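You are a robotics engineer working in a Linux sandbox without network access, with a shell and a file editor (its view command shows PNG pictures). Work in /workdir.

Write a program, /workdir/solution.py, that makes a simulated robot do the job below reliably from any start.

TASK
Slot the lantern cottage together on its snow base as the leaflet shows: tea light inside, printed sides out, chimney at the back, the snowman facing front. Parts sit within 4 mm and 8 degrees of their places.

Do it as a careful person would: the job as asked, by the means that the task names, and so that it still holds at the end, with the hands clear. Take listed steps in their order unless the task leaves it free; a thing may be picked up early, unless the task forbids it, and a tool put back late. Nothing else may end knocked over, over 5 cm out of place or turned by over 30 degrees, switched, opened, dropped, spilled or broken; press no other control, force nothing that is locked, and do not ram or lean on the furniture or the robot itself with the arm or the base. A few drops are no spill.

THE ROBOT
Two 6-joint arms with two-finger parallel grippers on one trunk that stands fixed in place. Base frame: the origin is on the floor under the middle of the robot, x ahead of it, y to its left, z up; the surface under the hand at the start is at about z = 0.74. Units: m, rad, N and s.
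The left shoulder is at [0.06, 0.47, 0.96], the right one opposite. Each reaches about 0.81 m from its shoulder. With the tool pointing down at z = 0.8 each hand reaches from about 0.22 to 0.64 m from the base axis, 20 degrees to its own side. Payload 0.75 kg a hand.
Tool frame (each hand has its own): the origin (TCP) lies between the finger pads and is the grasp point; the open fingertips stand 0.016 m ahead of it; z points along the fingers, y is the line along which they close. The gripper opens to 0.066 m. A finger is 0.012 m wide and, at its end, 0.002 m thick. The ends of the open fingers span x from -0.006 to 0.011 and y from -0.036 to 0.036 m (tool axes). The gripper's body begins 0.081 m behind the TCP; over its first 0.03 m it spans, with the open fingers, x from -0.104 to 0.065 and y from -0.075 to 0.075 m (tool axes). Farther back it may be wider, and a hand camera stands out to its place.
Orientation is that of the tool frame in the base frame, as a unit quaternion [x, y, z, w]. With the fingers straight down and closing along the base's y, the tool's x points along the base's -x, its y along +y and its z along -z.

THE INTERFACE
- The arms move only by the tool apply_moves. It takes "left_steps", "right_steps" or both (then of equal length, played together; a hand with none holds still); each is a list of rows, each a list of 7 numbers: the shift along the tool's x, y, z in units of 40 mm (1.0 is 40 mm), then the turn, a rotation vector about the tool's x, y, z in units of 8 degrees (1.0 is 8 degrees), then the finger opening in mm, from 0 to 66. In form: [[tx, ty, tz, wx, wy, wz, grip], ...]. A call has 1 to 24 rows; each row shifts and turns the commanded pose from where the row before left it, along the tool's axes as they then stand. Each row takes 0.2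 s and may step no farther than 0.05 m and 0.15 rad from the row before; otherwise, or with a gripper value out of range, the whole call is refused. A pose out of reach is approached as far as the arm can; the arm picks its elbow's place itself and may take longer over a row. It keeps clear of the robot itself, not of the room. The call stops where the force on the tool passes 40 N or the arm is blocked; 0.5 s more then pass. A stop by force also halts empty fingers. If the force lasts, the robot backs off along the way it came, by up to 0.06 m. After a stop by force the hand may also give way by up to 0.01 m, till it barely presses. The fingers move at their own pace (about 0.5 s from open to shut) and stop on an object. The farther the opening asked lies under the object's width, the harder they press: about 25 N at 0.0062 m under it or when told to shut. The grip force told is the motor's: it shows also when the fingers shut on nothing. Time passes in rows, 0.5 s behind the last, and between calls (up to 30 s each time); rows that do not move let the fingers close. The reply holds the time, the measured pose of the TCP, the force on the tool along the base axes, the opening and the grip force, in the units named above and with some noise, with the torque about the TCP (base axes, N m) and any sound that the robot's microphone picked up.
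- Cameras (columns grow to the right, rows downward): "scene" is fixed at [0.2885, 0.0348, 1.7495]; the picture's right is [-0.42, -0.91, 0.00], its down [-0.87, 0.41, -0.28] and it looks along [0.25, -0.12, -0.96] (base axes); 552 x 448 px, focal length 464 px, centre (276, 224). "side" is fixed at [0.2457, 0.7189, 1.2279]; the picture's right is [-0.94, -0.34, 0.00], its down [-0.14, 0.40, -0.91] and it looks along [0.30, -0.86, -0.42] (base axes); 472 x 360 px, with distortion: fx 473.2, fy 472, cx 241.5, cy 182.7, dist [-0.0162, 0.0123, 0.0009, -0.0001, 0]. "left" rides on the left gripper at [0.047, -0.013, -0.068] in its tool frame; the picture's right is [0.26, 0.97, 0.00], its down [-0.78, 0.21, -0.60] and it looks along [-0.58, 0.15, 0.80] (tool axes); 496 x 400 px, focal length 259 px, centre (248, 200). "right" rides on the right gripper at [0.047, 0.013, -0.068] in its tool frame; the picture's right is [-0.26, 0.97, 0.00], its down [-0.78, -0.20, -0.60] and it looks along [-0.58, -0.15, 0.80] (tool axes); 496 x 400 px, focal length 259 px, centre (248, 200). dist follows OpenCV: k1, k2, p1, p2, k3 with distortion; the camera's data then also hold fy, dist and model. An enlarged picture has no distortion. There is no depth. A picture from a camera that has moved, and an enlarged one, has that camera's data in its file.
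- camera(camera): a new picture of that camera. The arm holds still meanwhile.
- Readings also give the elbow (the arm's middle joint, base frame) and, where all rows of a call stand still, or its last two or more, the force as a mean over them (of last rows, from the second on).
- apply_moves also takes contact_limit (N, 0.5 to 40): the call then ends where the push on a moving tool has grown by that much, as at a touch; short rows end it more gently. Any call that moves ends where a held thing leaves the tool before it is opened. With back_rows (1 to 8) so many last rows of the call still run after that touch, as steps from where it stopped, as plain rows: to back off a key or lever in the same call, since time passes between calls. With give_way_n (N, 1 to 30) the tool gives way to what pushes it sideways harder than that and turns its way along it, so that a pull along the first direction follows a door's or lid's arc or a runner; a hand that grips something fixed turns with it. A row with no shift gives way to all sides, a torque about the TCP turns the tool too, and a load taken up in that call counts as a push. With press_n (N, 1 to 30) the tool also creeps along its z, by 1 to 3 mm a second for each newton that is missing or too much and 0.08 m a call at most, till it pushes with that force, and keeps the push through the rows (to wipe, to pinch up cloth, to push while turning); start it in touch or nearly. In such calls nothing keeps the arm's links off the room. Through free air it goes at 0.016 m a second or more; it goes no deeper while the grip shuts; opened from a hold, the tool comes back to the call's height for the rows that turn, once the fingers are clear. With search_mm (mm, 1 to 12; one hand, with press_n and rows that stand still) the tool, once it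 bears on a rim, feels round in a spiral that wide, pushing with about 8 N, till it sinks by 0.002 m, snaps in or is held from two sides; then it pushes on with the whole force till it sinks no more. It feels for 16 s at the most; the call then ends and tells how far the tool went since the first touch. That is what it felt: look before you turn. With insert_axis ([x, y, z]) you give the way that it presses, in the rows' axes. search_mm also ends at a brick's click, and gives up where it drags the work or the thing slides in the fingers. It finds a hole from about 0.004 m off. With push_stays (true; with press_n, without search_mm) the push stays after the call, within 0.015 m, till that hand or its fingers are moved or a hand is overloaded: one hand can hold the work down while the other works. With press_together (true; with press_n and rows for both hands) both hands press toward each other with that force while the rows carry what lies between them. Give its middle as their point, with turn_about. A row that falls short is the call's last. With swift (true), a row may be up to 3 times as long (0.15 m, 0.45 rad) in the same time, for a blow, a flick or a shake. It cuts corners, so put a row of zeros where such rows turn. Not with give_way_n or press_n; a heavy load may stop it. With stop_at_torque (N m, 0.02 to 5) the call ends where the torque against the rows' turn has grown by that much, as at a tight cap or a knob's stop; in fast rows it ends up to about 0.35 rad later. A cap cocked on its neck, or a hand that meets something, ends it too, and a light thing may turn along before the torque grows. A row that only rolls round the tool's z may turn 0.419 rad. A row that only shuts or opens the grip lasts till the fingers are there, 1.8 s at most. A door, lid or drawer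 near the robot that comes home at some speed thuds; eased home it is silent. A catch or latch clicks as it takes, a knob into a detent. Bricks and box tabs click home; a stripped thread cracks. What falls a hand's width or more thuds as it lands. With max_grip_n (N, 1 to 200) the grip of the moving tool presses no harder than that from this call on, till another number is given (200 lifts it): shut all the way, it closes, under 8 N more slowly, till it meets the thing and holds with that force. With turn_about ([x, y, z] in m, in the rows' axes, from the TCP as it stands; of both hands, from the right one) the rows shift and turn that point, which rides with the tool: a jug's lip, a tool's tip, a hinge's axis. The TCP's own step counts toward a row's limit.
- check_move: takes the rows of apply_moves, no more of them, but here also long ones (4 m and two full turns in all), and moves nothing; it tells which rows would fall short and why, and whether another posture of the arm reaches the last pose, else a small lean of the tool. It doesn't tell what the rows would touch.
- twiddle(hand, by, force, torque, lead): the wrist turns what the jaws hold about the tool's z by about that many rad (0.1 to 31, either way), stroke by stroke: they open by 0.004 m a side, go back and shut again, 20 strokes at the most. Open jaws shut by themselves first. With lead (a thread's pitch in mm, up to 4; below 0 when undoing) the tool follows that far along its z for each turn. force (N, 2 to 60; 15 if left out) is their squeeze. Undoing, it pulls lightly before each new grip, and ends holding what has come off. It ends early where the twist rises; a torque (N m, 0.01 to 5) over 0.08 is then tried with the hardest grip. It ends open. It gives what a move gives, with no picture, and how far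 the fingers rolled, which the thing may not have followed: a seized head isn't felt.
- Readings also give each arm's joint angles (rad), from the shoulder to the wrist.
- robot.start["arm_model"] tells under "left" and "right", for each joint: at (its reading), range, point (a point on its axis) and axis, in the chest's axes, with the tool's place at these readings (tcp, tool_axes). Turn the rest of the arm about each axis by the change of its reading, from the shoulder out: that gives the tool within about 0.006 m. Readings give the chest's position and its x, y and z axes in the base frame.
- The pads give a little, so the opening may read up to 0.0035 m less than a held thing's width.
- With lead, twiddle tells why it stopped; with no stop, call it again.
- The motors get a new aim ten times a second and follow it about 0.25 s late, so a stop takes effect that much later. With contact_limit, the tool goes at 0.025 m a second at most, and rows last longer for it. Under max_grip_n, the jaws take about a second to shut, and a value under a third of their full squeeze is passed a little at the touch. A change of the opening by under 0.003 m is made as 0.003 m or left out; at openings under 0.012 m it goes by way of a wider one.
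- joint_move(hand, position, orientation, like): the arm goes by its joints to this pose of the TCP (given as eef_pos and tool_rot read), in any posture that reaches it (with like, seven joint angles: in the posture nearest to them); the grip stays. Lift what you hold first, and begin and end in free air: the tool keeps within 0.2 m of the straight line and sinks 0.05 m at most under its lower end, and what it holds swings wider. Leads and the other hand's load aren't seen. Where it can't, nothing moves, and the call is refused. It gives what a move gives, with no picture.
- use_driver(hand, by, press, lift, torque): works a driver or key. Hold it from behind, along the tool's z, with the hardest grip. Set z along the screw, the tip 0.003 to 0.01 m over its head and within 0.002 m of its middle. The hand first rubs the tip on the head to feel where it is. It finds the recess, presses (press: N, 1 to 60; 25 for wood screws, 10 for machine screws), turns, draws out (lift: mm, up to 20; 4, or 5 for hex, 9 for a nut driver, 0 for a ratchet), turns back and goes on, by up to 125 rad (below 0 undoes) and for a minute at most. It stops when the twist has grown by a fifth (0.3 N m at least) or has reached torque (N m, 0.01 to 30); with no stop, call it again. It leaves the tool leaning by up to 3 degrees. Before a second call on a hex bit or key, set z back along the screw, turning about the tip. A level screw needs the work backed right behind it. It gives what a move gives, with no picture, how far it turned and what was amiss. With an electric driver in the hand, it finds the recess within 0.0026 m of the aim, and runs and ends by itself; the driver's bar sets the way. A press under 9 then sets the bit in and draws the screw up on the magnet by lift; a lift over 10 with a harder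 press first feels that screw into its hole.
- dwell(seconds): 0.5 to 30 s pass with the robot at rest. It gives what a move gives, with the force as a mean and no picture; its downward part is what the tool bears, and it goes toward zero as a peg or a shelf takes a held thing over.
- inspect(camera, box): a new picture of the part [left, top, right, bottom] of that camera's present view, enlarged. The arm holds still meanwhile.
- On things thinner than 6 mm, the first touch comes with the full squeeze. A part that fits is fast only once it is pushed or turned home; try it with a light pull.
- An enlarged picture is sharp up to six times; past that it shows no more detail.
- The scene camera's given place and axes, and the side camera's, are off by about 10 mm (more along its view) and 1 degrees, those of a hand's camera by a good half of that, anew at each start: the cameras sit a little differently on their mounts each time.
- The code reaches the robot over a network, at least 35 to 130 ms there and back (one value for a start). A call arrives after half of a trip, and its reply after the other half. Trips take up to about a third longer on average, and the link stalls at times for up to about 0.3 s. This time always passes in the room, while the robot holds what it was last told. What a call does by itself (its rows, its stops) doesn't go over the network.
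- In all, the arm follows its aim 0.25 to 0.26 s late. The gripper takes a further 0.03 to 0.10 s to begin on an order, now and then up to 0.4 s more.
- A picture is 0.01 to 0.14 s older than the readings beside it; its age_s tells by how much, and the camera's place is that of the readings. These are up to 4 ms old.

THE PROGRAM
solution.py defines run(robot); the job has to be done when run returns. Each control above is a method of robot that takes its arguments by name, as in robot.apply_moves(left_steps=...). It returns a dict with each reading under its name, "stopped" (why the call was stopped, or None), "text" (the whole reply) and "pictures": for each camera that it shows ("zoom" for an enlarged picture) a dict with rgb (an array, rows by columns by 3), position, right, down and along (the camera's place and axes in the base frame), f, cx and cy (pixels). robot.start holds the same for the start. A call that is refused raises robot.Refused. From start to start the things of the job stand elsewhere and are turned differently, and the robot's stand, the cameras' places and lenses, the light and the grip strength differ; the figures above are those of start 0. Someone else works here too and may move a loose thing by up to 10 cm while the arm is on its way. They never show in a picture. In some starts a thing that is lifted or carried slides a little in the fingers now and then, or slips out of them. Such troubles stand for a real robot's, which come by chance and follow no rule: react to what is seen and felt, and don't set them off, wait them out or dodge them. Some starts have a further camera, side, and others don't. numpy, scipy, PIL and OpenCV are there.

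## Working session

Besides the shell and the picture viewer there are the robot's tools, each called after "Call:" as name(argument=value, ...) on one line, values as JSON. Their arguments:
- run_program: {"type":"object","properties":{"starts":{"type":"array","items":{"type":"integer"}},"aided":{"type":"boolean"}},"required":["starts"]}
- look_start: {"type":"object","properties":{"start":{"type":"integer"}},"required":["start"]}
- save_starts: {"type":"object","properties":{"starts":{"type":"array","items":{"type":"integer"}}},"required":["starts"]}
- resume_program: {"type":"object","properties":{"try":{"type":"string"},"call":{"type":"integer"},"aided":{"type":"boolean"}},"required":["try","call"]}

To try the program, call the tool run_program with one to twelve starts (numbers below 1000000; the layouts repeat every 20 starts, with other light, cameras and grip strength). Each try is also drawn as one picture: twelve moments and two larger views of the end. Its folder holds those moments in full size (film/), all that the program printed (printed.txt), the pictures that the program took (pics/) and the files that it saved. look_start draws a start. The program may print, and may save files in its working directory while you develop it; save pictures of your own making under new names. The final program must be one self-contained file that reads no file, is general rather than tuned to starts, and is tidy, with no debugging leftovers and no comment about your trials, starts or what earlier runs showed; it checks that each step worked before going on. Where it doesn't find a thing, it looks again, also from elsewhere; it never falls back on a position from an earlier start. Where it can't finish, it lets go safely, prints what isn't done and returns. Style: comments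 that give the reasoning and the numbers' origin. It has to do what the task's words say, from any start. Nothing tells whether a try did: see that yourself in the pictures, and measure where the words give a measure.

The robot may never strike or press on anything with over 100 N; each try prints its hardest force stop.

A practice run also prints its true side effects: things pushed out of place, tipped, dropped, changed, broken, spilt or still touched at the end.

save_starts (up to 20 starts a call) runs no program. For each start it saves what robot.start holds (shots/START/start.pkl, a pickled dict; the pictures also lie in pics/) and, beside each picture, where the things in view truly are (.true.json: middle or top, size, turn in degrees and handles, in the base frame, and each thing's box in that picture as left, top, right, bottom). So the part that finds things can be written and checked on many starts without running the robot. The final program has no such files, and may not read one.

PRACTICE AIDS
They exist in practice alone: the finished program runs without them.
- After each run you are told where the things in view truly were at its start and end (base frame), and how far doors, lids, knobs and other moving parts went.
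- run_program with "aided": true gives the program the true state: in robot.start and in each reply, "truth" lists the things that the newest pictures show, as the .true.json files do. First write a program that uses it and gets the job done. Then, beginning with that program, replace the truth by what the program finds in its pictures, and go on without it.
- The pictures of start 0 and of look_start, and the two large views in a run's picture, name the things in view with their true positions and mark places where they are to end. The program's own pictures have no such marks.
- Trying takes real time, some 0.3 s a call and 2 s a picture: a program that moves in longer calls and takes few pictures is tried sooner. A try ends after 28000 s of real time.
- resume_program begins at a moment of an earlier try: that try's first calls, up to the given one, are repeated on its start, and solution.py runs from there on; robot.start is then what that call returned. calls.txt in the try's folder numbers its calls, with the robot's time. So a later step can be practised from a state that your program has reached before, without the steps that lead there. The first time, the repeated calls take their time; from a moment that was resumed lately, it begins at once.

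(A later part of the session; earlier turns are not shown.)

```bash
cd /workdir; cat dev/p9*.py
```

```text
# ---------------------------------------------------------------------------------------------
# The job. Neither arm reaches both its racks and the far slots with the tool upright, so the
# board is slid toward the arm at work, and back to its place at the end.
# ---------------------------------------------------------------------------------------------

LOOSE = {"roof": (-110, 230, 0), "tea light": (-110, 170, 0), "chimney": (-135, -80, 0)}  # where to look first


class Job:
    """The stages of the job. Each goes by what the scene shows, so any of them can be taken up again."""

    def __init__(self, robot):
        self.rig = Rig(robot, shift(z=BOARD_Z))
        self.scene = Scene(self.rig)
        self.hands, self.parts = Hands(self.scene), self.scene.parts
        self.house, self.garden = list(self.parts.values())[:7], list(self.parts.values())[7:]
        self.surveyed = False

    def locate_board(self):
        """Finds the board roughly; if the first pictures don't show it, in new ones with the arms elsewhere."""
        board = find_board(self.rig.robot.start["pictures"].values())
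        for aside in (230, 400):
            if board is None:
                self.rig.together({arm: arm.swing(arm.joints, arm.posture(pointing_down(
                    360, aside * np.sign(arm.link.shoulder[1]), 310, 0))) for arm in self.rig.arms})
                board = find_board([self.rig.robot.camera(camera=name)["pictures"][name]
                                    for name in self.rig.robot.start["pictures"]])
        if board is None:
            raise Trouble("the board is nowhere to be seen")
        self.rig.reckoner.board = self.rig.home = board
        for arm in self.rig.arms:
            arm.hand.pose = self.rig.reckoner.hand_at(arm, arm.joints)

    def survey(self):
        """Calibrates both cameras, and finds the board's exact place and the loose parts."""
        self.locate_board()
        for name, spot in LOOSE.items():
            self.parts[name].pose = shift(*spot)
        for arm, spot, names in ((self.rig.left, (-125, 200, 0), ("roof", "tea light")),
                                 (self.rig.right, (-135, -90, 0), ("chimney",))):
            for height in (250, 200):
                self.hands.view(spot, height, [arm])
                if self.scene.calibrate(arm):
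                    break
            else:
                raise Trouble(f"the {arm.side} fingers aren't seen")
            picture = self.scene.look(arm)
            if "chimney" in names:
                picture = self.scene.snap(arm, spot, 2.3)
            for name in names:
                self.scene.search(picture, arm, self.parts[name])
        self.rig.home, self.surveyed = self.rig.reckoner.board, True

    def persist(self, done, attempt, part, tries=6):
        """Makes attempts at a part until done says so; after a trouble the hands back off and look."""
        for _ in range(tries):
            if done():
                return
            try:
                attempt()
            except Trouble as trouble:
                print(f"{part.name}: {trouble}")
                self.hands.recover(part, isinstance(trouble, Lost))
        if not done():
            raise Trouble(f"the {part.name} doesn't get to its place")

    def free_places(self, part):
        """Sets of poses in which a part can be put down at the board's front left, the nearest first."""
        tree, lean = self.scene.obstacles([part]), part.world()[2, 2]
        # Upright parts stay so, unless they are held from the side, where the gripper would meet the board.
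        # An upturned chimney is let go tipped over so far that it falls on its side.
        sideways = part.parent is not None and part.parent.pose[2, 2] > -0.75
        tip = 90 if sideways or abs(lean) <= 0.7 else 0 if lean > 0 else 110
        rest = part.grounded(turn(Y_AXIS, tip))
        spots = itertools.product((-120, -105, -90), range(-110, 291, 20))
        for x, y in sorted(spots, key=lambda spot: np.linalg.norm(spot - part.world()[:2, 3])):
            poses = [shift(x, y) @ turn(Z_AXIS, yaw) @ rest @ turn(Z_AXIS, roll)
                     for yaw in range(0, 360, 90) for roll in range(0, 360, 90 if tip else 360)]
            yield [pose for pose in poses if on_board(apply(pose, part.corners), -8).all()
                   and room(tree, pose, part.shape.points()) > 16]

    def put_aside(self, part):
        """Puts a part down on a free place of the board, with the nearer hand that can."""
        world = apply(self.rig.reckoner.board, part.world()[:3, 3])
        arms = sorted(self.rig.arms, key=lambda arm: np.linalg.norm(arm.link.shoulder - world))
        for poses in filter(None, self.free_places(part)):
            for arm in arms:
                plan = self.hands.choose(arm, part, poses, 40)
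                if plan:
                    self.hands.take(arm, part, plan[0])
                    self.hands.set_down(arm, part, plan[1])
                    part.awkward = False
                    return
        if part.parent is None:  # with the board where it was, both hands reach more of it
            self.return_board()
        raise Lost(f"no hand can put the {part.name} on the board")

    def gather(self, part, lower_than=np.inf):
        """Sees that a part is found, and that a loose one rides along on the board and isn't on its head."""
        def done():
            bottom = apply(part.pose, part.corners)[:, 2].min()
            handy = -4 < bottom < lower_than and part.pose[2, 2] > -0.7 and not part.awkward
            return part.known and part.parent is None and (handy or part.placed or not part.loose)

        self.persist(done, lambda: self.put_aside(part) if part.known else self.hands.find(part), part)

    def bring_board(self, arm):
        """Slides the board as little as will let the arm carry the parts that it has yet to put in."""
        # The roof and the chimney may have to come off again. The height is that of the tool with the tallest load.
        own, height = ((self.house, 190), (self.garden, 240))[arm.index]
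        parts = [part for part in own if not part.placed or part in self.house[5:]]
        spots = np.array([pose[:3, 3] for part in parts for pose in (part.pose, part.footing() @ part.goals[0])])
        reach = np.sqrt(STRETCH ** 2 - (BOARD_Z + height - WRIST[2] - arm.link.shoulder[2]) ** 2) - 8

        def excess(board):
            return np.linalg.norm((apply(board, spots) - arm.link.shoulder)[:, :2], axis=1).max() - reach

        def cost(board):
            cramped = TRUNK_FRONT + 95 - apply(board, spots)[:, 0].min()  # the wrist needs that much room
            return 50 * max(excess(board), 0) + 3 * max(cramped, 0) + np.linalg.norm((board - home)[:2, 3])

        home = self.rig.home
        if parts and excess(self.rig.reckoner.board) > 4:
            # The leaflet stands just behind the board, which may overhang the table's front by a fifth.
            pulls = [pull for pull in range(20, 116, 5) if pull == 20 or home[0, 3] - pull >= 395]
            places = [shift(-pull, aside) @ home for pull in pulls for aside in range(-240, 251, 5)]
            self.hands.slide(min(places, key=cost))

    def empty_hands(self):
        """A held plate goes back into its rack; a loose part, or a plate that won't go in, onto the board."""
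        for arm in self.rig.arms:
            for part in self.hands.held(arm):
                def empty():
                    return part.parent is None

                try:
                    if not part.loose:
                        self.persist(empty, lambda: self.hands.seat(arm, part, Node(part.rack), [RACK_DEPTH]), part, 2)
                except Trouble as trouble:
                    print(trouble)
                self.persist(empty, lambda: self.put_aside(part), part, 2)

    def install(self, arm, part):
        """Puts a part in its place and sees that it sits, unless what it is to stand on isn't there."""
        def done():
            return part.placed or isinstance(part.support, Part) and not part.support.placed

        def attempt():
            if part.parent is None and (part.awkward or not part.known):
                self.gather(part)
                return self.bring_board(arm)
            leaning = not part.loose and part.parent is None and np.abs(part.error()[:3] / [6, 6, 2]).max() < 1
            targets = [part.support.world() @ goal for goal in part.goals]
            plan = self.hands.choose(arm, part, targets, 0 if leaning else part.gates[0] + 25)
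            if plan is None:
                self.empty_hands()
                part.awkward = part.loose
                raise Lost(f"the {arm.side} arm can't bring the {part.name} to its place")
            if leaning:
                self.hands.grasp(arm, part, plan[0])
                self.hands.stand(arm, part, plan[1])
            else:
                place = Node(plan[1])
                place.attach(part.support)
                self.hands.take(arm, part, plan[0])
                self.hands.seat(arm, part, place, part.gates)
            self.scene.check(arm, part, self.house[1:3] * ("wall" in part.name))

        self.persist(done, attempt, part, 8)
        self.empty_hands()

    def review(self, parts, arms=None):
        """Looks at the house from the side, which shows how its plates lean. True if these parts sit well."""
        middle = (RING_X, 0, 45)
        doubted = {part: "unclear" for part in parts if part.placed}
        # From square to the side, both gables' edges show against the snow. A doubt gets a second view.
        for height, tilt in ((190, 24), (160, 32)):
            arm = self.hands.view(middle, height, arms, tilt, SIDE) if doubted else None
            if arm is None:
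                continue
            whole, close = self.scene.look(arm), self.scene.snap(arm, middle, 2.4)
            for part in list(doubted):  # the close picture cuts off the chimney and the garden
                doubted[part] = self.scene.sight(close if part in self.house[:-1] else whole, arm, part,
                                                 SLOTTED if "gable" in part.name else LOOSE_FIT)
                if part.sits() and doubted[part] != "gone":
                    del doubted[part]
        for part, verdict in doubted.items():
            part.known = verdict != "gone"
            part.placed = part.known and part.sits()
        return all(part.placed for part in parts)

    def build_house(self):
        """Tea light, gables, walls, roof and chimney. The roof goes on only once the plates stand well."""
        arm, (light, *gables), walls, (roof, chimney) = self.rig.left, self.house[:3], self.house[3:5], self.house[5:]

        def set_gables(slant):
            for gable in gables:
                gable.slant = slant
                gable.placed = gable.placed and gable.sits()
                self.install(arm, gable)

        for part in self.house:
            self.gather(part)
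        self.bring_board(arm)
        for part in (chimney, roof):  # they come off again if they or what is under them are amiss
            if not all(under.placed for under in self.house[:self.house.index(part) + 1]):
                part.placed = False
                self.gather(part, 30)
        self.install(arm, light)
        for _ in range(3):
            if roof.placed:
                break
            for wall in walls:
                if not wall.placed:
                    set_gables(SLANT)  # upright, they would leave it only 1 mm at each end
                    self.install(arm, wall)
            set_gables(0.0)
            if self.review(gables + walls, [arm]):
                self.install(arm, roof)
        if roof.placed and self.review(gables + [roof], [arm]):  # its tilt shows best from the side
            self.install(arm, chimney)
            self.review(gables + [roof, chimney], [arm])

    def build_garden(self):
        """The firs' feet and tops, the snowman and the fence; then a look whether the house still stands."""
        self.bring_board(self.rig.right)
        for part in self.garden:
            self.install(self.rig.right, part)
        self.review(self.house[1:3] + self.house[5:] + self.garden, [self.rig.right])

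    def return_board(self):
        """Slides the board back, to a little short of where it lay, so that it can't run into the leaflet's stand."""
        place = shift(-15) @ self.rig.home
        if np.linalg.norm((place - self.rig.reckoner.board)[:2, 3]) > 20:
            self.hands.slide(place)

    def advance(self):
        """Does the first stage that is still open. True once the finished cottage has passed a last look."""
        self.empty_hands()
        if not self.surveyed:
            self.survey()
        elif not all(part.placed for part in self.house):
            self.build_house()
        elif not all(part.placed for part in self.garden):
            self.build_garden()
        else:
            self.return_board()
            return self.review(self.house[5:] + self.garden)
        return False

    def build(self):
        """Goes through the stages; after a trouble the open one is begun afresh, three times at most."""
        troubles = 0
        for _ in range(14):  # four stages, if nothing has to be done again
            try:
                if self.advance():
                    return
            except Trouble as trouble:
                self.hands.withdraw()
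                troubles += 1
                if troubles > 3:
                    raise
                print(trouble)

    def wind_up(self):
        """Leaves nothing in the hands, the board where it was, and the arms clear."""
        steps = [self.empty_hands, self.return_board] if self.surveyed else []
        for step in steps + [lambda arm=arm: self.hands.park(arm) for arm in self.rig.arms]:
            try:
                step()
            except Exception as error:  # the later steps are still worth doing
                print(f"While winding up: {error}")


def run(robot):
    job = Job(robot)
    try:
        job.build()
    except Exception as error:  # whatever it is, the hands are to let go safely
        print(f"Giving up: {error}")
    job.wind_up()
    missing = [name for name, part in job.parts.items() if not part.placed]
    print(f"Not in place: {', '.join(missing)}." if missing else "The cottage is built.")
```

```bash
cd /workdir; cat dev/p7*.py; cat dev/probe_base.py; cat dev/hooks.py
```

```text
# ---------------------------------------------------------------------------------------------
# What is known of the scene, and how pictures keep it up to date.
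# ---------------------------------------------------------------------------------------------

BOARD_Z = 750.0  # the table at 740 mm and the board's 10 mm; the fits refine it
FLAT = [1, 1, 0.05, 0.05, 0.05, 1]  # the freedom of a thing that lies on a level surface
SLOTTED = [0.5, 0.5, 0.3, 0.3, 1.5, 0.5]  # and the play of a plate in a slot: mm and degrees
LOOSE_FIT = [1, 1, 1, 1.5, 1.5, 1.5]  # what a part that was let go may have moved by
SLANT = 4.4  # a 3 mm plate in its 3.6 mm slot stands upright, or has tipped this far to either side


def pointing_down(x, y, z, yaw):
    return shift(x, y, z) @ turn(Z_AXIS, yaw) @ turn(Y_AXIS, 180)


def find_board(shots):
    """The board's rough pose in the base frame: the blue field with the white base in it."""
    # Each camera votes for the 5 mm cells of the table that it sees as blue.
    pitch, corner = 5, np.array([-100.0, -900.0])
    grid = np.stack(np.meshgrid(np.arange(240), np.arange(360), indexing="ij"), -1) * pitch + corner
    ground = np.concatenate([grid, np.full((*grid.shape[:2], 1), BOARD_Z)], -1)
    votes = np.zeros(grid.shape[:2], np.float32)
    for data in shots:
        picture = Picture(data, Node(camera_pose(data)))
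        points = apply(inverse(picture.camera.pose), ground)
        uv = picture.pixel(np.where(points[..., 2:] > 1, points, [1e3, 1e3, 1]))
        colours = sample(picture.smoothed(1.0), uv)
        told = picture.inside(uv) & (colours.max(-1) > 60)  # the black robot tells nothing
        wood = np.percentile(features(picture.smoothed(1.0))[..., 1], 90)  # the blue lies 0.65 under it
        votes += np.where(features(colours)[..., 1] < wood - 0.5, 1, -1) * told
    # The board's pattern is then laid over the votes at each place and turn.
    span = np.stack(np.meshgrid(*[np.arange(-90, 91) * pitch] * 2, indexing="ij"), -1)
    best = []
    for yaw in range(-30, 31, 3):
        own = span @ turn(Z_AXIS, yaw)[:2, :2]
        beyond = np.maximum(BOARD_LOW - own, own - BOARD_HIGH).max(-1)
        blue = (beyond < 0) & (np.abs(own) > (75, 122)).any(-1)
        scores = cv2.filter2D(votes, -1, np.where(blue, 1, -0.6 * (beyond < 30)).astype(np.float32),
                              borderType=cv2.BORDER_CONSTANT)
        best.append((scores.max(), yaw, *grid.reshape(-1, 2)[scores.argmax()]))
    score, yaw, x, y = max(best)
    return shift(x, y, BOARD_Z) @ turn(Z_AXIS, yaw) if score > 1500 else None  # 6000 cells are blue


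def unlikeness(error):
    """The size of a difference of features, capped; being darker counts little, as shadows do that."""
    weighted = error * np.where(error[..., :1] < 0, [0.35, 1, 1], [0.7, 1, 1])
    return np.minimum(np.linalg.norm(weighted, axis=-1), 0.5)


def on_board(points, margin=0):
    return ((points[..., :2] > BOARD_LOW - margin) & (points[..., :2] < BOARD_HIGH + margin)).all(-1)


def floor_under(points, margin=0):
    """The height of the snow base, the board or the table at these places."""
    on_base = (np.abs(points[..., :2]) < (75 + margin, 122 + margin)).all(-1)
    return np.where(on_base, BASE_TOP, np.where(on_board(points, margin), 0, TABLE_Z))


class Part(Node):
    """A part of the kit.

    goals: its poses on its support, any of which will do. gates: the heights over the goal at
    which it meets a slot or a rim on the way down. grips: the hand's poses in its own frame.
    width: its size between the fingers.
    """

    def __init__(self, name, shape, support, goals, gates, grips, width):
        super().__init__(shape=shape, name=name)
        self.support, self.goals, self.gates, self.grips = support, goals, gates, grips
        self.width = width
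        self.opening, self.release = width + 22, width + 12  # to come at it, and to leave it in a tight place
        self.corners = shape.edges().reshape(-1, 3)
        self.middle = (self.corners.min(0) + self.corners.max(0)) / 2
        self.radius = np.ptp(self.corners, axis=0).mean() / 2
        self.lead = np.array([0, 0, self.corners[:, 2].min()])  # the point that meets a gate first
        self.vain = []  # the grips with which a hand has failed to take it
        self.searches = 0
        self.rack = None  # its pose in its rack, if it has one
        self.loose = False  # it is no plate, and may lie about anywhere
        self.rests = []  # the ways in which it may lie on a level surface
        self.spread = np.diag(np.square(SLOTTED))  # the covariance of its pose as last seen
        self.zoom = 2.5  # for the last look before it goes in
        self.drop = 0.0  # how far above its place it is let go
        self.slant = 0.0  # how far it is to lean toward its printed side for the time being
        self.gripped = None  # its pose in the hand as it was taken, or as last felt
        self.knocked = False  # it has met a rim since it was last seen, which may have turned it in the fingers
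        self.awkward = False  # it lies where the arm that is to put it in can't take it
        self.known = self.placed = False

    def grounded(self, pose):
        """This pose, raised or lowered until the part's lowest corner is at height zero."""
        return shift(z=-apply(pose, self.corners)[:, 2].min()) @ pose

    def may_rest(self, pose, yaws):
        self.rests += [turn(Z_AXIS, yaw) @ self.grounded(pose) for yaw in yaws]

    def freedom(self, mm, degrees):
        """The covariance of a loose part's pose: it lies level unless it may lean on an edge."""
        points = apply(self.pose, self.corners)
        level = np.ptp(floor_under(points)) == 0 and on_board(points).all() == on_board(points, 10).any()
        sigmas = np.multiply(FLAT if level else 1.3, [mm, mm, mm, degrees, degrees, degrees])
        carry = adjoint(frame(self.pose[:3, :3].T, self.middle))
        return carry @ np.diag(sigmas ** 2) @ carry.T

    def stances(self, from_side=False):
        """The poses that it may have taken by now without leaving its place."""
        if self.name == "roof":
            # It slides along its ridge. Either end can also stay hanging on a gable, which only a side view tells.
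            hung = [self.nearest_seat() @ shift(-4 * end, 0, 4 * abs(end)) @ turn(Y_AXIS, 8 * end)
                    for end in (1, 0, -1) if from_side and self.is_near()]
            return [self.pose @ shift(x) for x in (0, 5, -5)] + hung
        if self.loose or isinstance(self.support, Part) and self.pose[2, 3] > RACK_TOP:  # a fir's foot holds its top
            return [self.pose]
        upright = self.pose @ turn(Y_AXIS, np.arcsin(self.pose[2, 0]) / DEG)
        return [upright @ turn(Y_AXIS, lean) for lean in (0, SLANT, -SLANT)]

    def footing(self):
        """Where its support belongs, also if that isn't there yet."""
        support = self.support
        return support.footing() @ support.goals[0] if isinstance(support, Part) else support.world()

    def error(self):
        """The shift of its middle and its turn to the nearest of its places in the leaflet."""
        places = [self.footing() @ goal @ turn(Y_AXIS, -self.slant) for goal in self.goals]
        gaps = [gap_between(self.world() @ shift(*self.middle), place @ shift(*self.middle)) for place in places]
        return min(gaps, key=lambda gap: np.linalg.norm(gap[3:]))

    def is_near(self):
        """Whether it is at its place, if perhaps not down in it."""
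        return np.linalg.norm(self.error()[:3]) < 15

    def nearest_seat(self):
        """Its place on its support as that stands now, turned most like itself."""
        return min((self.support.world() @ goal for goal in self.goals),
                   key=lambda seat: np.linalg.norm(gap_between(self.world(), seat)[3:]))

    def sits(self):
        """Whether it is well within the task's 4 mm and 8 degrees of its place.

        Under the roof's weight a gable goes on tipping from about 2 degrees on, and a wall mustn't be in its way.
        """
        error = self.error()
        limit = 2.2 if "gable" in self.name else 3 if "wall" in self.name else 6
        return np.linalg.norm(error[:3]) < 3.3 and np.linalg.norm(error[3:] * [1, 1, self.name != "tea light"]) < limit


def make_parts(base):
    """The parts by name, with the plates in their racks."""
    parts = {}

    def add(name, *more):
        parts[name] = Part(name, *more)
        return parts[name]

    def around(pose, step):
        return [pose @ turn(Z_AXIS, yaw) for yaw in range(0, 360, step)]

    def plate(name, support, goals, gates, depth):
        shape = plate_shape(name)
        # The fingertips reach so deep from its top. Leaning a little keeps the hand off the house.
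        # A gable is taken off its middle, or the camera would stand over its edge and miss its lower corner.
        top = shift(z=shape.edges()[..., 2].max() - depth)
        grips = [top @ turn(X_AXIS, lean) @ pointing_down(0, 0, FINGERTIP, yaw) @ shift(12 * ("gable" in name))
                 for lean in (0, 15, -15) for yaw in (90, -90)]
        part = add(name, shape, support, goals, gates, grips, 3)
        part.pose = part.rack = shift(*RACKS[name][:2], RACK_TOP if name in SLOTS else 3)
        part.known = True

    def slotted(name, depth):
        x, y, yaw = SLOTS[name]
        plate(name, base, [shift(x, y, BASE_TOP) @ turn(Z_AXIS, yaw)], [TAB], depth)

    # They are listed in the leaflet's order.
    light = add("tea light", tea_light_shape(), base, around(shift(RING_X, 0, BASE_TOP), 15), [4],
                around(pointing_down(0, 0, 7 + FINGERTIP, 0), 30), 36)
    light.may_rest(np.eye(4), [0])
    for name, depth in (("door gable", 33), ("back gable", 33), ("right wall", 22), ("left wall", 22)):
        slotted(name, depth)
    # A block under the ridge, 13.7 mm deep, goes between the gables with 2 mm to spare at each end.
    roof = add("roof", roof_shape(), base, [shift(RING_X, 0, BASE_TOP + 54)], [13.7],
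               around(pointing_down(1, 0, 48 + FINGERTIP, 0), 180), 3)
    roof.lead = np.array([0, 0, 28.2])
    roof.may_rest(np.eye(4), range(0, 360, 20))
    roof.zoom = light.zoom = 1  # enlarged, one fills the view and the other's faint edges get lost
    # The chimney may lie in any way, so the hand may lean from its axis by up to nearly a half turn.
    grips = [side @ shift(z=height) @ turn(Y_AXIS, lean) @ pointing_down(0, 0, FINGERTIP - depth, roll)
             for lean, height, depth in ((0, 10, 6), (55, 12.5, 4.5), (70, 12.5, 5), (90, 12.5, 6), (145, 10, 4.5))
             for side in around(np.eye(4), 90) for roll in (0, 180)[:1 + (lean > 0)]]
    chimney = add("chimney", chimney_shape(), roof, around(shift(SOCKET_X, 0, SOCKET_TOP), 90), [PEG], grips, 16)
    # The roof lies loose on the gables. Dragged by 2 mm, it tips them over, so nothing is pushed home on it.
    roof.drop, chimney.drop = 3.0, 4.5
    chimney.rack = shift(*CHIMNEY_RACK, RACK_TOP)
    for lean in (0, 180, 90, 72, 108):  # on an end, on its side, or propped on the board's edge
        chimney.may_rest(turn(Y_AXIS, lean), range(0, 360 if lean % 180 else 90, 22))
    light.loose = roof.loose = chimney.loose = True
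    slotted("tall fir foot", 20)
    slotted("short fir foot", 17)
    for size in ("tall", "short"):
        outline = OUTLINES[size + " fir foot"]
        plate(size + " fir top", parts[size + " fir foot"], [turn(Z_AXIS, a) for a in (90, -90)],
              [outline[-3][1], outline[-1][1]], 30)
    slotted("snowman", 23)
    slotted("fence", 16)
    return parts


class Scene:
    """The models of everything in view, at the poses that the pictures have shown."""

    def __init__(self, rig):
        self.rig, self.robot, self.reckoner = rig, rig.robot, rig.reckoner
        self.board, self.base = Node(shape=board_shape()), Node(shape=base_shape())
        self.ring = Node(parent=self.base, shape=ring_shape(), sharp=False)  # its shading misleads
        # Under the roof the gaps between the plates are too fine and dark to tell anything: this fills them.
        self.core = Node(parent=self.base, shape=block(63, 84.4, BASE_TOP, 72, RED, RING_X), sharp=False)
        self.parts = make_parts(self.base)

    def things(self):
        return [self.board, self.base, self.ring] + [part for part in self.parts.values() if part.known]

    def bodies(self, viewer):
        """All that may show in a picture of this arm's camera."""
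        hands = [node for arm in self.rig.arms for node in arm.tips + arm.screens + [arm.wrist] * (arm is not viewer)]
        return self.things() + hands + [self.core] * int(self.parts["roof"].placed)

    def snap(self, arm, point=None, zoom=1):
        """A picture of a hand's camera, enlarged around a point of the board's frame if one is given."""
        if zoom == 1:
            return Picture(self.robot.camera(camera=arm.side)["pictures"][arm.side], arm.camera)
        view = Picture(self.robot.start["pictures"][arm.side], arm.camera)
        half = view.size / (2 * zoom)
        middle = np.clip(view.project(point), half, view.size - half)
        box = [int(round(v)) for v in (*(middle - half), *(middle + half))]
        return Picture(self.robot.inspect(camera=arm.side, box=box)["pictures"]["zoom"], arm.camera)

    def calibrate(self, arm):
        """Finds how the camera sits relative to the fingers, from their edges at three openings."""
        spread, mount = np.diag(np.square([5, 5, 6, 0.7, 0.7, 0.7])), arm.camera.pose
        guesses = sorted(itertools.product((0, -9, 9), repeat=3), key=np.linalg.norm)
        for tip in arm.tips:
            tip.sharp = True
        for opening, zoom, reaches in ((66, 1, (24, 14, 8, 4, 3)), (36, 2.2, (14, 7, 4)), (12, 2.6, (12, 6, 4))):
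            arm.set_grip(opening)
            picture = self.snap(arm, arm.hand.pose[:3, 3], zoom).without_colours()
            results = []
            for guess in guesses:
                arm.camera.pose = mount @ shift(*guess)
                fit = Fit(picture, arm.tips + arm.roots, {arm.camera: spread}, reaches, {arm.camera: mount})
                results.append((fit.support()[0], arm.camera.pose, fit.spread(arm.camera)))
                if results[-1][0] > 0.85:
                    break
            share, mount, spread = max(results, key=lambda result: result[0])
            arm.camera.pose, guesses = mount, guesses[:1]
        for tip in arm.tips:
            tip.sharp = False
        arm.grip = 66
        return share > 0.6

    def register(self, arm, picture, unsure, tries=2):
        """Fits the hand and the base to a picture. False if too few edges are where they should be."""
        expectation = self.reckoner.expect(arm)
        free = {arm.hand: expectation[2], self.base: np.multiply(FLAT, [0.4, 0.4, 1, 1, 1, 0.15])}
        prior, mount = {node: node.pose.copy() for node in free}, arm.camera.pose.copy()
        # On the base, the tea light hardly stands out, and the house's plates tip over at a touch.
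< truncated lines 267-408 >
...np.pi * size ** 2)
            share, hits = fit.support()
            if share > 0.55 and hits > 12:  # it would look much the same standing where its rack is, but can't
                results.append((gain * share * (1.3 if racked else 1), share, part.pose, fit.spread(part)))
        score, _, pose, spread = max(results, key=lambda result: result[0])
        part.known = score > 0.025
        part.pose, part.spread = (pose, spread) if part.known else results[0][2:]
        return part.known

    def search(self, picture, arm, part):
        """Seeks a part in its place if it was last there, and else wherever something odd shows."""
        if part.is_near():
            if isinstance(part.support, Part):  # it goes where that goes
                self.sight(picture, arm, part.support)
                part.support.placed = part.support.sits()
            for pose in (part.pose, part.nearest_seat()):
                part.pose = pose
                if self.sight(picture, arm, part) == "seen":
                    part.known, part.placed = True, part.sits()
                    return True
        places, cast = self.strangers(picture, arm, part.radius)
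        last = apply(part.pose, part.middle)  # white things don't stand out on the snow
        places += [last] * int(picture.inside(picture.project(last)))
        if not any(self.identify(picture, arm, part, place, cast) for place in places):
            return False
        # A picture hardly tells how far off a thing is: if it seems sunk into what it lies on, it is nearer.
        points = apply(part.pose, part.shape.points())
        ray = picture.camera.world()[:3, 3] - points.mean(0)
        part.pose = shift(*ray / ray[2] * max((floor_under(points, -2) - points[:, 2]).max(), 0)) @ part.pose
        return True

    def obstacles(self, ignore):
        """A search tree of the surfaces that stand up from the board."""
        points = np.concatenate([apply(body.world(), body.shape.points()) for body in self.things()
                                 if body not in ignore])
        return cKDTree(points[points[:, 2] > 1])

    def hull(self, arm, opening, held=()):
        """Points on the gripper and on what it holds, in its own frame."""
        points = [arm.wrist.shape.points()] + [apply(part.pose, part.shape.points()) for part in held]
        for sign, tip, root in zip((1, -1), arm.tips, arm.roots):
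            points += [node.shape.points() + (0, sign * opening / 2, 0) for node in (tip, root)]
        return np.concatenate(points)


def room(tree, pose, points, enough=25):
    """How far the points of a body in this pose keep from the obstacles, up to enough."""
    return min(tree.query(apply(pose, points), distance_upper_bound=enough)[0].min(), enough)


def headroom(pose, points):
    """How far the points of a body in this pose keep above the board and the table."""
    points = apply(pose, points)
    return (points[:, 2] - np.where(on_board(points, 2), 0, TABLE_Z)).min()



# ===== probe =====
import pickle,json,glob
np.set_printoptions(precision=1,suppress=True,linewidth=200)
def shot(n):
    f=glob.glob(f'/workdir/runs/064_start2007/pics/{n:03d}_*.png')[0]; d=json.load(open(f[:-4]+'.json')); d['rgb']=cv2.imread(f)[...,::-1].copy(); return d
def setup(robot,grip):
    now=robot.start
    robot.start=pickle.load(open('/workdir/shots/2007/start.pkl','rb'))
    job=Job(robot); rig,sc=job.rig,job.scene; a=rig.right; job.surveyed=True; rig.home=shift(520,-140,750)
    it=iter([13,15,17])
    def sg(o):
        for s_,t in zip((1,-1),a.tips): t.pose=shift(y=s_*(o-0.1)/2)
    a.set_grip=sg; sc.snap=lambda a,*x: Picture(shot(next(it)),a.camera); sc.calibrate(a); del a.set_grip, sc.snap
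    rig.reckoner.board=to_pose(np.array([432.2,-187.9,762,2.2,.6,-1.4])); rig.reckoner.cov*=0.05
    old=Arm.update
    def upd(s,r): old(s,r); s.force=np.array(r[s.side+'_contact_force'])
    Arm.update=upd
    for b in rig.arms: b.update(now); b.aim=b.link.forward(b.joints+b.sag)[0]
    a.grip=float(grip)
    up=rig.reckoner.joints_for(a,shift(z=10)@a.hand.pose,a.joints)
    a.aim=a.link.forward(a.joints+a.sag+FRICTION*np.sign(a.joints-up))[0]
    for n,p in sc.parts.items():
        if n not in('short fir top','snowman','fence'): p.pose=p.footing()@p.goals[0]; p.known=p.placed=True
    cam=robot.camera
    class W:
        def __getattr__(s,n): return getattr(robot,n)
        def camera(s,**k):
            r=cam(**k); TR.clear(); TR.update({t['name']:t for t in r.get('truth') or []}); return r
    sc.robot=W()
    return job,a
TR={}
def tell(job,a,tag,name='short fir top'):
    P=job.parts[name]
    try: job.scene.look(a,[P])
    except Trouble as e: print(e)
    t,s=TR.get(name),TR.get('blue project board') or TR.get('snowman')
    print(tag,'hand',(inverse(P.rack)@a.hand.pose)[:3,3],'yaw %.1f'%heading(a.hand.pose[:3,1]),'F',a.force,'op %.1f'%a.opening,'plate',t and (np.array(t['centre'])*1000,t['yaw'],t['tilt']),'ref',s and (np.array(s['centre'])*1000,s['yaw']))
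def goto(job,a,x,name='short fir top',slack=.5):
    P=job.parts[name]; h=(inverse(P.rack)@a.hand.pose)[:3,3]
    a.settle(np.zeros(3),apply(P.rack,[x,H[1],H[2]]),slack,5)
H=[0,3.3,62]
def grip(a,*x,**k):
    try: a.set_grip(*x,**k)
    except Stopped as e: print('   STOP')
def reaim(a):
    up=a.rig.reckoner.joints_for(a,shift(z=10)@a.hand.pose,a.joints)
    a.aim=a.link.forward(a.joints+a.sag+0.5*FRICTION*np.sign(a.joints-up))[0]
def trial(job,a,x,**k):
    P=job.parts['short fir top']
    goal=P.rack@shift(x,H[1],H[2])@turn(X_AXIS,-15)@pointing_down(0,0,0,-90 if a.hand.pose[0,1]>0 else 90)
    a.follow(a.line(goal@shift(z=-20),10)); job.scene.look(a,[P]); a.follow(a.line(goal,10)); job.scene.look(a,[P])
    if abs(gap_between(a.hand.pose,goal)[0])>.6: a.settle(np.zeros(3),goal[:3,3],.5,3); job.scene.look(a,[P])
    h=a.hand.pose.copy(); j=a.joints.copy(); t0=np.array(TR[P.name]['centre'])*1000,TR[P.name]['yaw']; b0=np.array(TR['snowman']['centre'])*1000
    grip(a,0,**k); g=gap_between(h,a.hand.pose); f=a.force; job.scene.look(a,[P]); t1=np.array(TR[P.name]['centre'])*1000,TR[P.name]['yaw']; b1=np.array(TR['snowman']['centre'])*1000
    grip(a,25,**({'max_grip_n':200} if k else {})); job.scene.look(a,[P]); t2=np.array(TR[P.name]['centre'])*1000,TR[P.name]['yaw']
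    print(f'{x:+.0f} at {(inverse(P.rack)@h)[0,3]:+.1f} yaw {heading(h[:3,1]):.1f} defl',g,'F',f,'plate',t0[1],t1[1],t2[1],(t1[0]-t0[0])[[0,2]],(t2[0]-t0[0])[[0,2]],'board',(b1-b0)[:2],k or '')
    return abs(t2[1]-TR['snowman']['yaw'])<2.5

# ===== development hooks =====
import pickle, copy, traceback, time, os, builtins
np.set_printoptions(precision=1,suppress=True,linewidth=200)
TIMES={}; LOG=[]; CALLS=[0]; NOW=[0]; TR=[]; BRIEF=[]; JOB=[None]; TRUTH=[None]
def tr(*a): TR.append(' '.join(map(str,a)))
def brief(*a): tr('***',*a); BRIEF.append(f'c{CALLS[0]} '+' '.join(map(str,a)))
def _overlay(pic,fit):
    im=np.ascontiguousarray(pic.rgb).copy()
    for m in fit.matches:
        if 1:
            uv=pic.traced(*m[:3])[1]; miss=fit.misses(*m[:4])[2]
            for u,e,s in zip(uv,miss,m[4]):
                cv2.circle(im,tuple(np.rint(u).astype(int)),1,(0,255,0) if abs(e)<1.5 and s>.25 else (255,0,255),-1)
    return im
def _state(scene):
    return dict(reck=copy.deepcopy(scene.reckoner.__dict__),base=scene.base.pose.copy(),
      parts={n:(p.pose.copy(),p.parent.name if p.parent else None,p.known,p.placed,p.spread.copy()) for n,p in scene.parts.items()},
      arms={a.side:dict(joints=a.joints.copy(),hand=a.hand.pose.copy(),mount=a.camera.pose.copy(),opening=a.opening,aim=a.aim.copy(),sag=a.sag.copy(),grip=a.grip,reading=a.reading.copy()) for a in scene.rig.arms})
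_Fit=Fit; LAST=[None]
class Fit(_Fit):
    def __init__(s,*a,**k): _Fit.__init__(s,*a,**k); LAST[0]=s
def _log(scene,arm,picture,st,im,**k):
    LOG.append(dict(side=arm.side,pic=dict(rgb=picture.rgb,f=picture.f,cx=picture.centre[0]+.5,cy=picture.centre[1]+.5),state=st,after=_state(scene),overlay=im,call=CALLS[0],truth=TRUTH[0],home=JOB[0].rig.home if JOB[0] else None,**k)); return len(LOG)-1
_reg=Scene.register
def _register(self,arm,picture,unsure=(),tries=2):
    st=_state(self); before=arm.hand.pose.copy(); ok=_reg(self,arm,picture,unsure,tries); f=LAST[0]
    i=_log(self,arm,picture,st,_overlay(picture,f),ok=ok,blunt=[n for n,p in self.parts.items() if p in unsure])
    fx=[b for b in self.things() if not b.rides_on(arm.hand)]
    tr(f'  #{i} c{CALLS[0]} {arm.side[0]} z{picture.f/259.2:.1f}','ok' if ok else 'FAIL','%.2f/%d'%f.support(fx),'dh',to_six(inverse(before)@arm.hand.pose))
    if not ok and tries>1: brief('regfail',i)
    return ok
Scene.register=_register
_meas=Scene.measure
def _measure(self,picture,arm,part,guesses,spread):
    if LOG[-1]['pic']['rgb'] is not picture.rgb:
        i=_log(self,arm,picture,_state(self),np.ascontiguousarray(picture.rgb).copy()); tr(f'  #{i} c{CALLS[0]} {arm.side[0]} z{picture.f/259.2:.1f}')
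    elif not TR[-1].startswith('  #'): tr('  #')
    before=part.pose.copy(); r=_meas(self,picture,arm,part,guesses,spread); e=LOG[-1]
    e['measure']=dict(part=part.name,guesses=guesses,spread=spread); e['after']=_state(self)
    for b,pl,w,s in picture.marks(self.bodies(arm)):
        if b is part:
            _,uv,nm=picture.traced(b,pl,w); off,sc=picture.seek(uv,nm,s,3)
            for u,o,q in zip(uv,off,sc): cv2.circle(e['overlay'],tuple(np.rint(u).astype(int)),1,(0,255,255) if abs(o)<1.5 and q>.25 else (255,128,0),-1)
    TR[-1]+=' | '+part.name+' %.2f/%d '%(r[0]/max(r[1],1),r[0])+('' if r[0] else f'(of {r[1]}) ')+str(to_six(inverse(before)@part.pose))
    return r
Scene.measure=_measure
_search=Scene.search
def _search2(self,picture,arm,part):
    st=_state(self); r=_search(self,picture,arm,part); im=np.ascontiguousarray(picture.rgb).copy()
    if r:
        for b,pl,w,s in picture.marks(self.bodies(arm)):
            if b is part:
                for u in picture.traced(b,pl,w)[1]: cv2.circle(im,tuple(np.rint(u).astype(int)),1,(255,255,0),-1)
    i=_log(self,arm,picture,st,im); tr(f'  #{i} c{CALLS[0]} search',part.name,r,apply(part.pose,part.middle),part.pose[:3,2].round(2).tolist(),round(heading(part.pose[:3,0]))); return r
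Scene.search=_search2
def _trace(cls,name,show=lambda s,a,r:'',before=None):
    old=getattr(cls,name)
    def new(self,*a,**k):
        if before: tr(f'{name} c{CALLS[0]} t{NOW[0]:.0f}',before(self,a))
        try: r=old(self,*a,**k)
        except Trouble as e:
            if not hasattr(e,'told'): e.told=1; brief(name,'TROUBLE',e)
            raise
        if show: tr(f'  {name} c{CALLS[0]}',show(self,a,r))
        return r
    setattr(cls,name,new)
_upd=Arm.update
def _upd2(s,r): _upd(s,r); s.force=np.array(r[s.side+'_contact_force']); s.ff=r[s.side+'_finger_force']
Arm.update=_upd2
_settle=Arm.settle
def _settle2(s,point,place,*a,**k):
    ms=[]; f=s.aim_at
    def g(*x,**y): f(*x,**y); ms.append(place-apply(s.hand.pose,point))
    s.aim_at=g
    try: r=_settle(s,point,place,*a,**k)
    finally: del s.aim_at
    tr(f'  settle c{CALLS[0]}',r,*ms); return r
Arm.settle=_settle2
_trace(Arm,'sink',lambda s,a,r:f'{a[1]:.1f} -> {apply(s.hand.pose,a[0])} F {s.force}')
_trace(Arm,'dip',lambda s,a,r:f'{a[1]:.1f} -> {apply(s.hand.pose,a[0])} F {s.force}')
_trace(Arm,'set_grip',lambda s,a,r:f'{s.side[0]} {a[0]} -> {s.opening:.1f} ff {s.ff}')
_trace(Hands,'travel',lambda s,a,r:f'{a[0].side[0]} to {a[1][:3,3]} err {gap_between(a[1],a[0].hand.pose)} t{NOW[0]:.0f}')
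_trace(Hands,'grasp',None,lambda s,a:a[1].name+' lean %.0f'%(np.arccos(-(a[1].world()@a[2])[2,2])/DEG))
_trace(Hands,'seat',None,lambda s,a:a[1].name+f' {a[2].world()[:3,3]}')
_trace(Hands,'set_down',None,lambda s,a:a[1].name+f' {a[2][:3,3]}')
_trace(Hands,'let_go',None,lambda s,a:f'err {a[1].error()}')
_trace(Hands,'feel_depth',lambda s,a,r:f'{a[1].pose[:3,3]}',lambda s,a:f'{a[1].pose[:3,3]}')
_trace(Hands,'find',None,lambda s,a:a[0].name)
_trace(Hands,'slide',lambda s,a,r:f'board {to_six(s.rig.reckoner.board)}',lambda s,a:f'{to_six(a[0])}')
_trace(Scene,'calibrate',lambda s,a,r:f'{r} {a[0].camera.pose[:3,3]}')
_trace(Part,'sits',lambda s,a,r:f'{s.name} {r} {s.error()}')
_trace(Job,'review',lambda s,a,r:f'{r}',lambda s,a:'')
_trace(Hands,'recover',None,lambda s,a:f'{a[0].name} lost={a[1]}')
_draw=Hands.draw_out
def _draw2(s,arm,part,start):
    strive=arm.strive
    def strive2(path):
        strive(path); tr(f'  draw c{CALLS[0]}',gap_between(start,arm.hand.pose),arm.force,'ff',arm.ff)
    arm.strive=strive2
    try: r=_draw(s,arm,part,start)
    finally: del arm.strive
    if not r: brief('DRAW',part.name,r)
    return r
Hands.draw_out=_draw2
_sg=Arm.set_grip
def _sg2(s,opening,**k):
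    before=s.hand.pose; _sg(s,opening,**k)
    if opening==0:
        y=gap_between(before,s.hand.pose)[5]; tr('  twist %.2f'%y)
        if abs(y)>.6 and s.opening<6: brief('TWIST %.2f'%y)
Arm.set_grip=_sg2
_tog=Rig.together
def _tog2(s,paths):
    sags={a:a.sag.copy() for a in paths}
    try: _tog(s,paths)
    finally:
        for a,p in paths.items():
            m=(a.reading-a.link.forward(p[-1])[0])[:3,3]
            tr(f'  miss c{CALLS[0]}',a.side[0],'%.1f'%np.linalg.norm(m),m,'dq',a.joints-p[-1],'sag',sags[a],'lag',a.lag(),'way',a.ways[-1],'q',a.joints.round())
Rig.together=_tog2
_build=Job.build
def _build2(s):
    try: _build(s)
    except Exception: tr(traceback.format_exc()); raise
Job.build=_build2
_trace(Job,'locate_board',lambda s,a,r:f'{to_six(s.rig.reckoner.board)}')
_snap=Scene.snap
def _snap2(self,arm,*a,**k):
    p=_snap(self,arm,*a,**k); return p
def print(*a): brief('PRINT',*a)
_init=Job.__init__
def _init2(s,*a): _init(s,*a); JOB[0]=s
Job.__init__=_init2
class Counted:
    def __init__(s,robot): s._r=robot; s.start=robot.start; s.Refused=robot.Refused
    def __getattr__(s,n):
        f=getattr(s._r,n)
        def g(**k):
            CALLS[0]+=1; t=time.time(); r=f(**k); TIMES[n]=TIMES.get(n,0)+time.time()-t; NOW[0]=r.get('t',NOW[0])
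            if NOW[0]>1150 and n=='camera': raise RuntimeError('time cap')
            if r.get('truth'): TRUTH[0]=r['truth']
            if r.get('stopped'): brief('STOPPED',r['stopped'])
            snd=[l for l in r['text'].split('\n') if 'sound' in l.lower() or 'heard' in l.lower()]
            if snd: brief('SOUND',snd)
            return r
        return g
_run=run
def run(robot):
    t=time.time(); t0=time.process_time()
    try: _run(Counted(robot))
    except Exception as e:
        tr(traceback.format_exc()); brief('EXC',repr(e))
        try:
            for c in ('left','right','scene'): robot.camera(camera=c)
        except Exception: pass
    pickle.dump(LOG,open('log.pkl','wb')); open('trace.txt','w').write('\n'.join(TR)+'\n')
    builtins.print('; '.join(BRIEF)[-700:])
    builtins.print({k:int(v) for k,v in TIMES.items()},'placed',sum(p.placed for p in JOB[0].parts.values()),'real',int(time.time()-t),'cpu',int(time.process_time()-t0),'sim',int(NOW[0]),'calls',CALLS[0],'pics',len(LOG))
```

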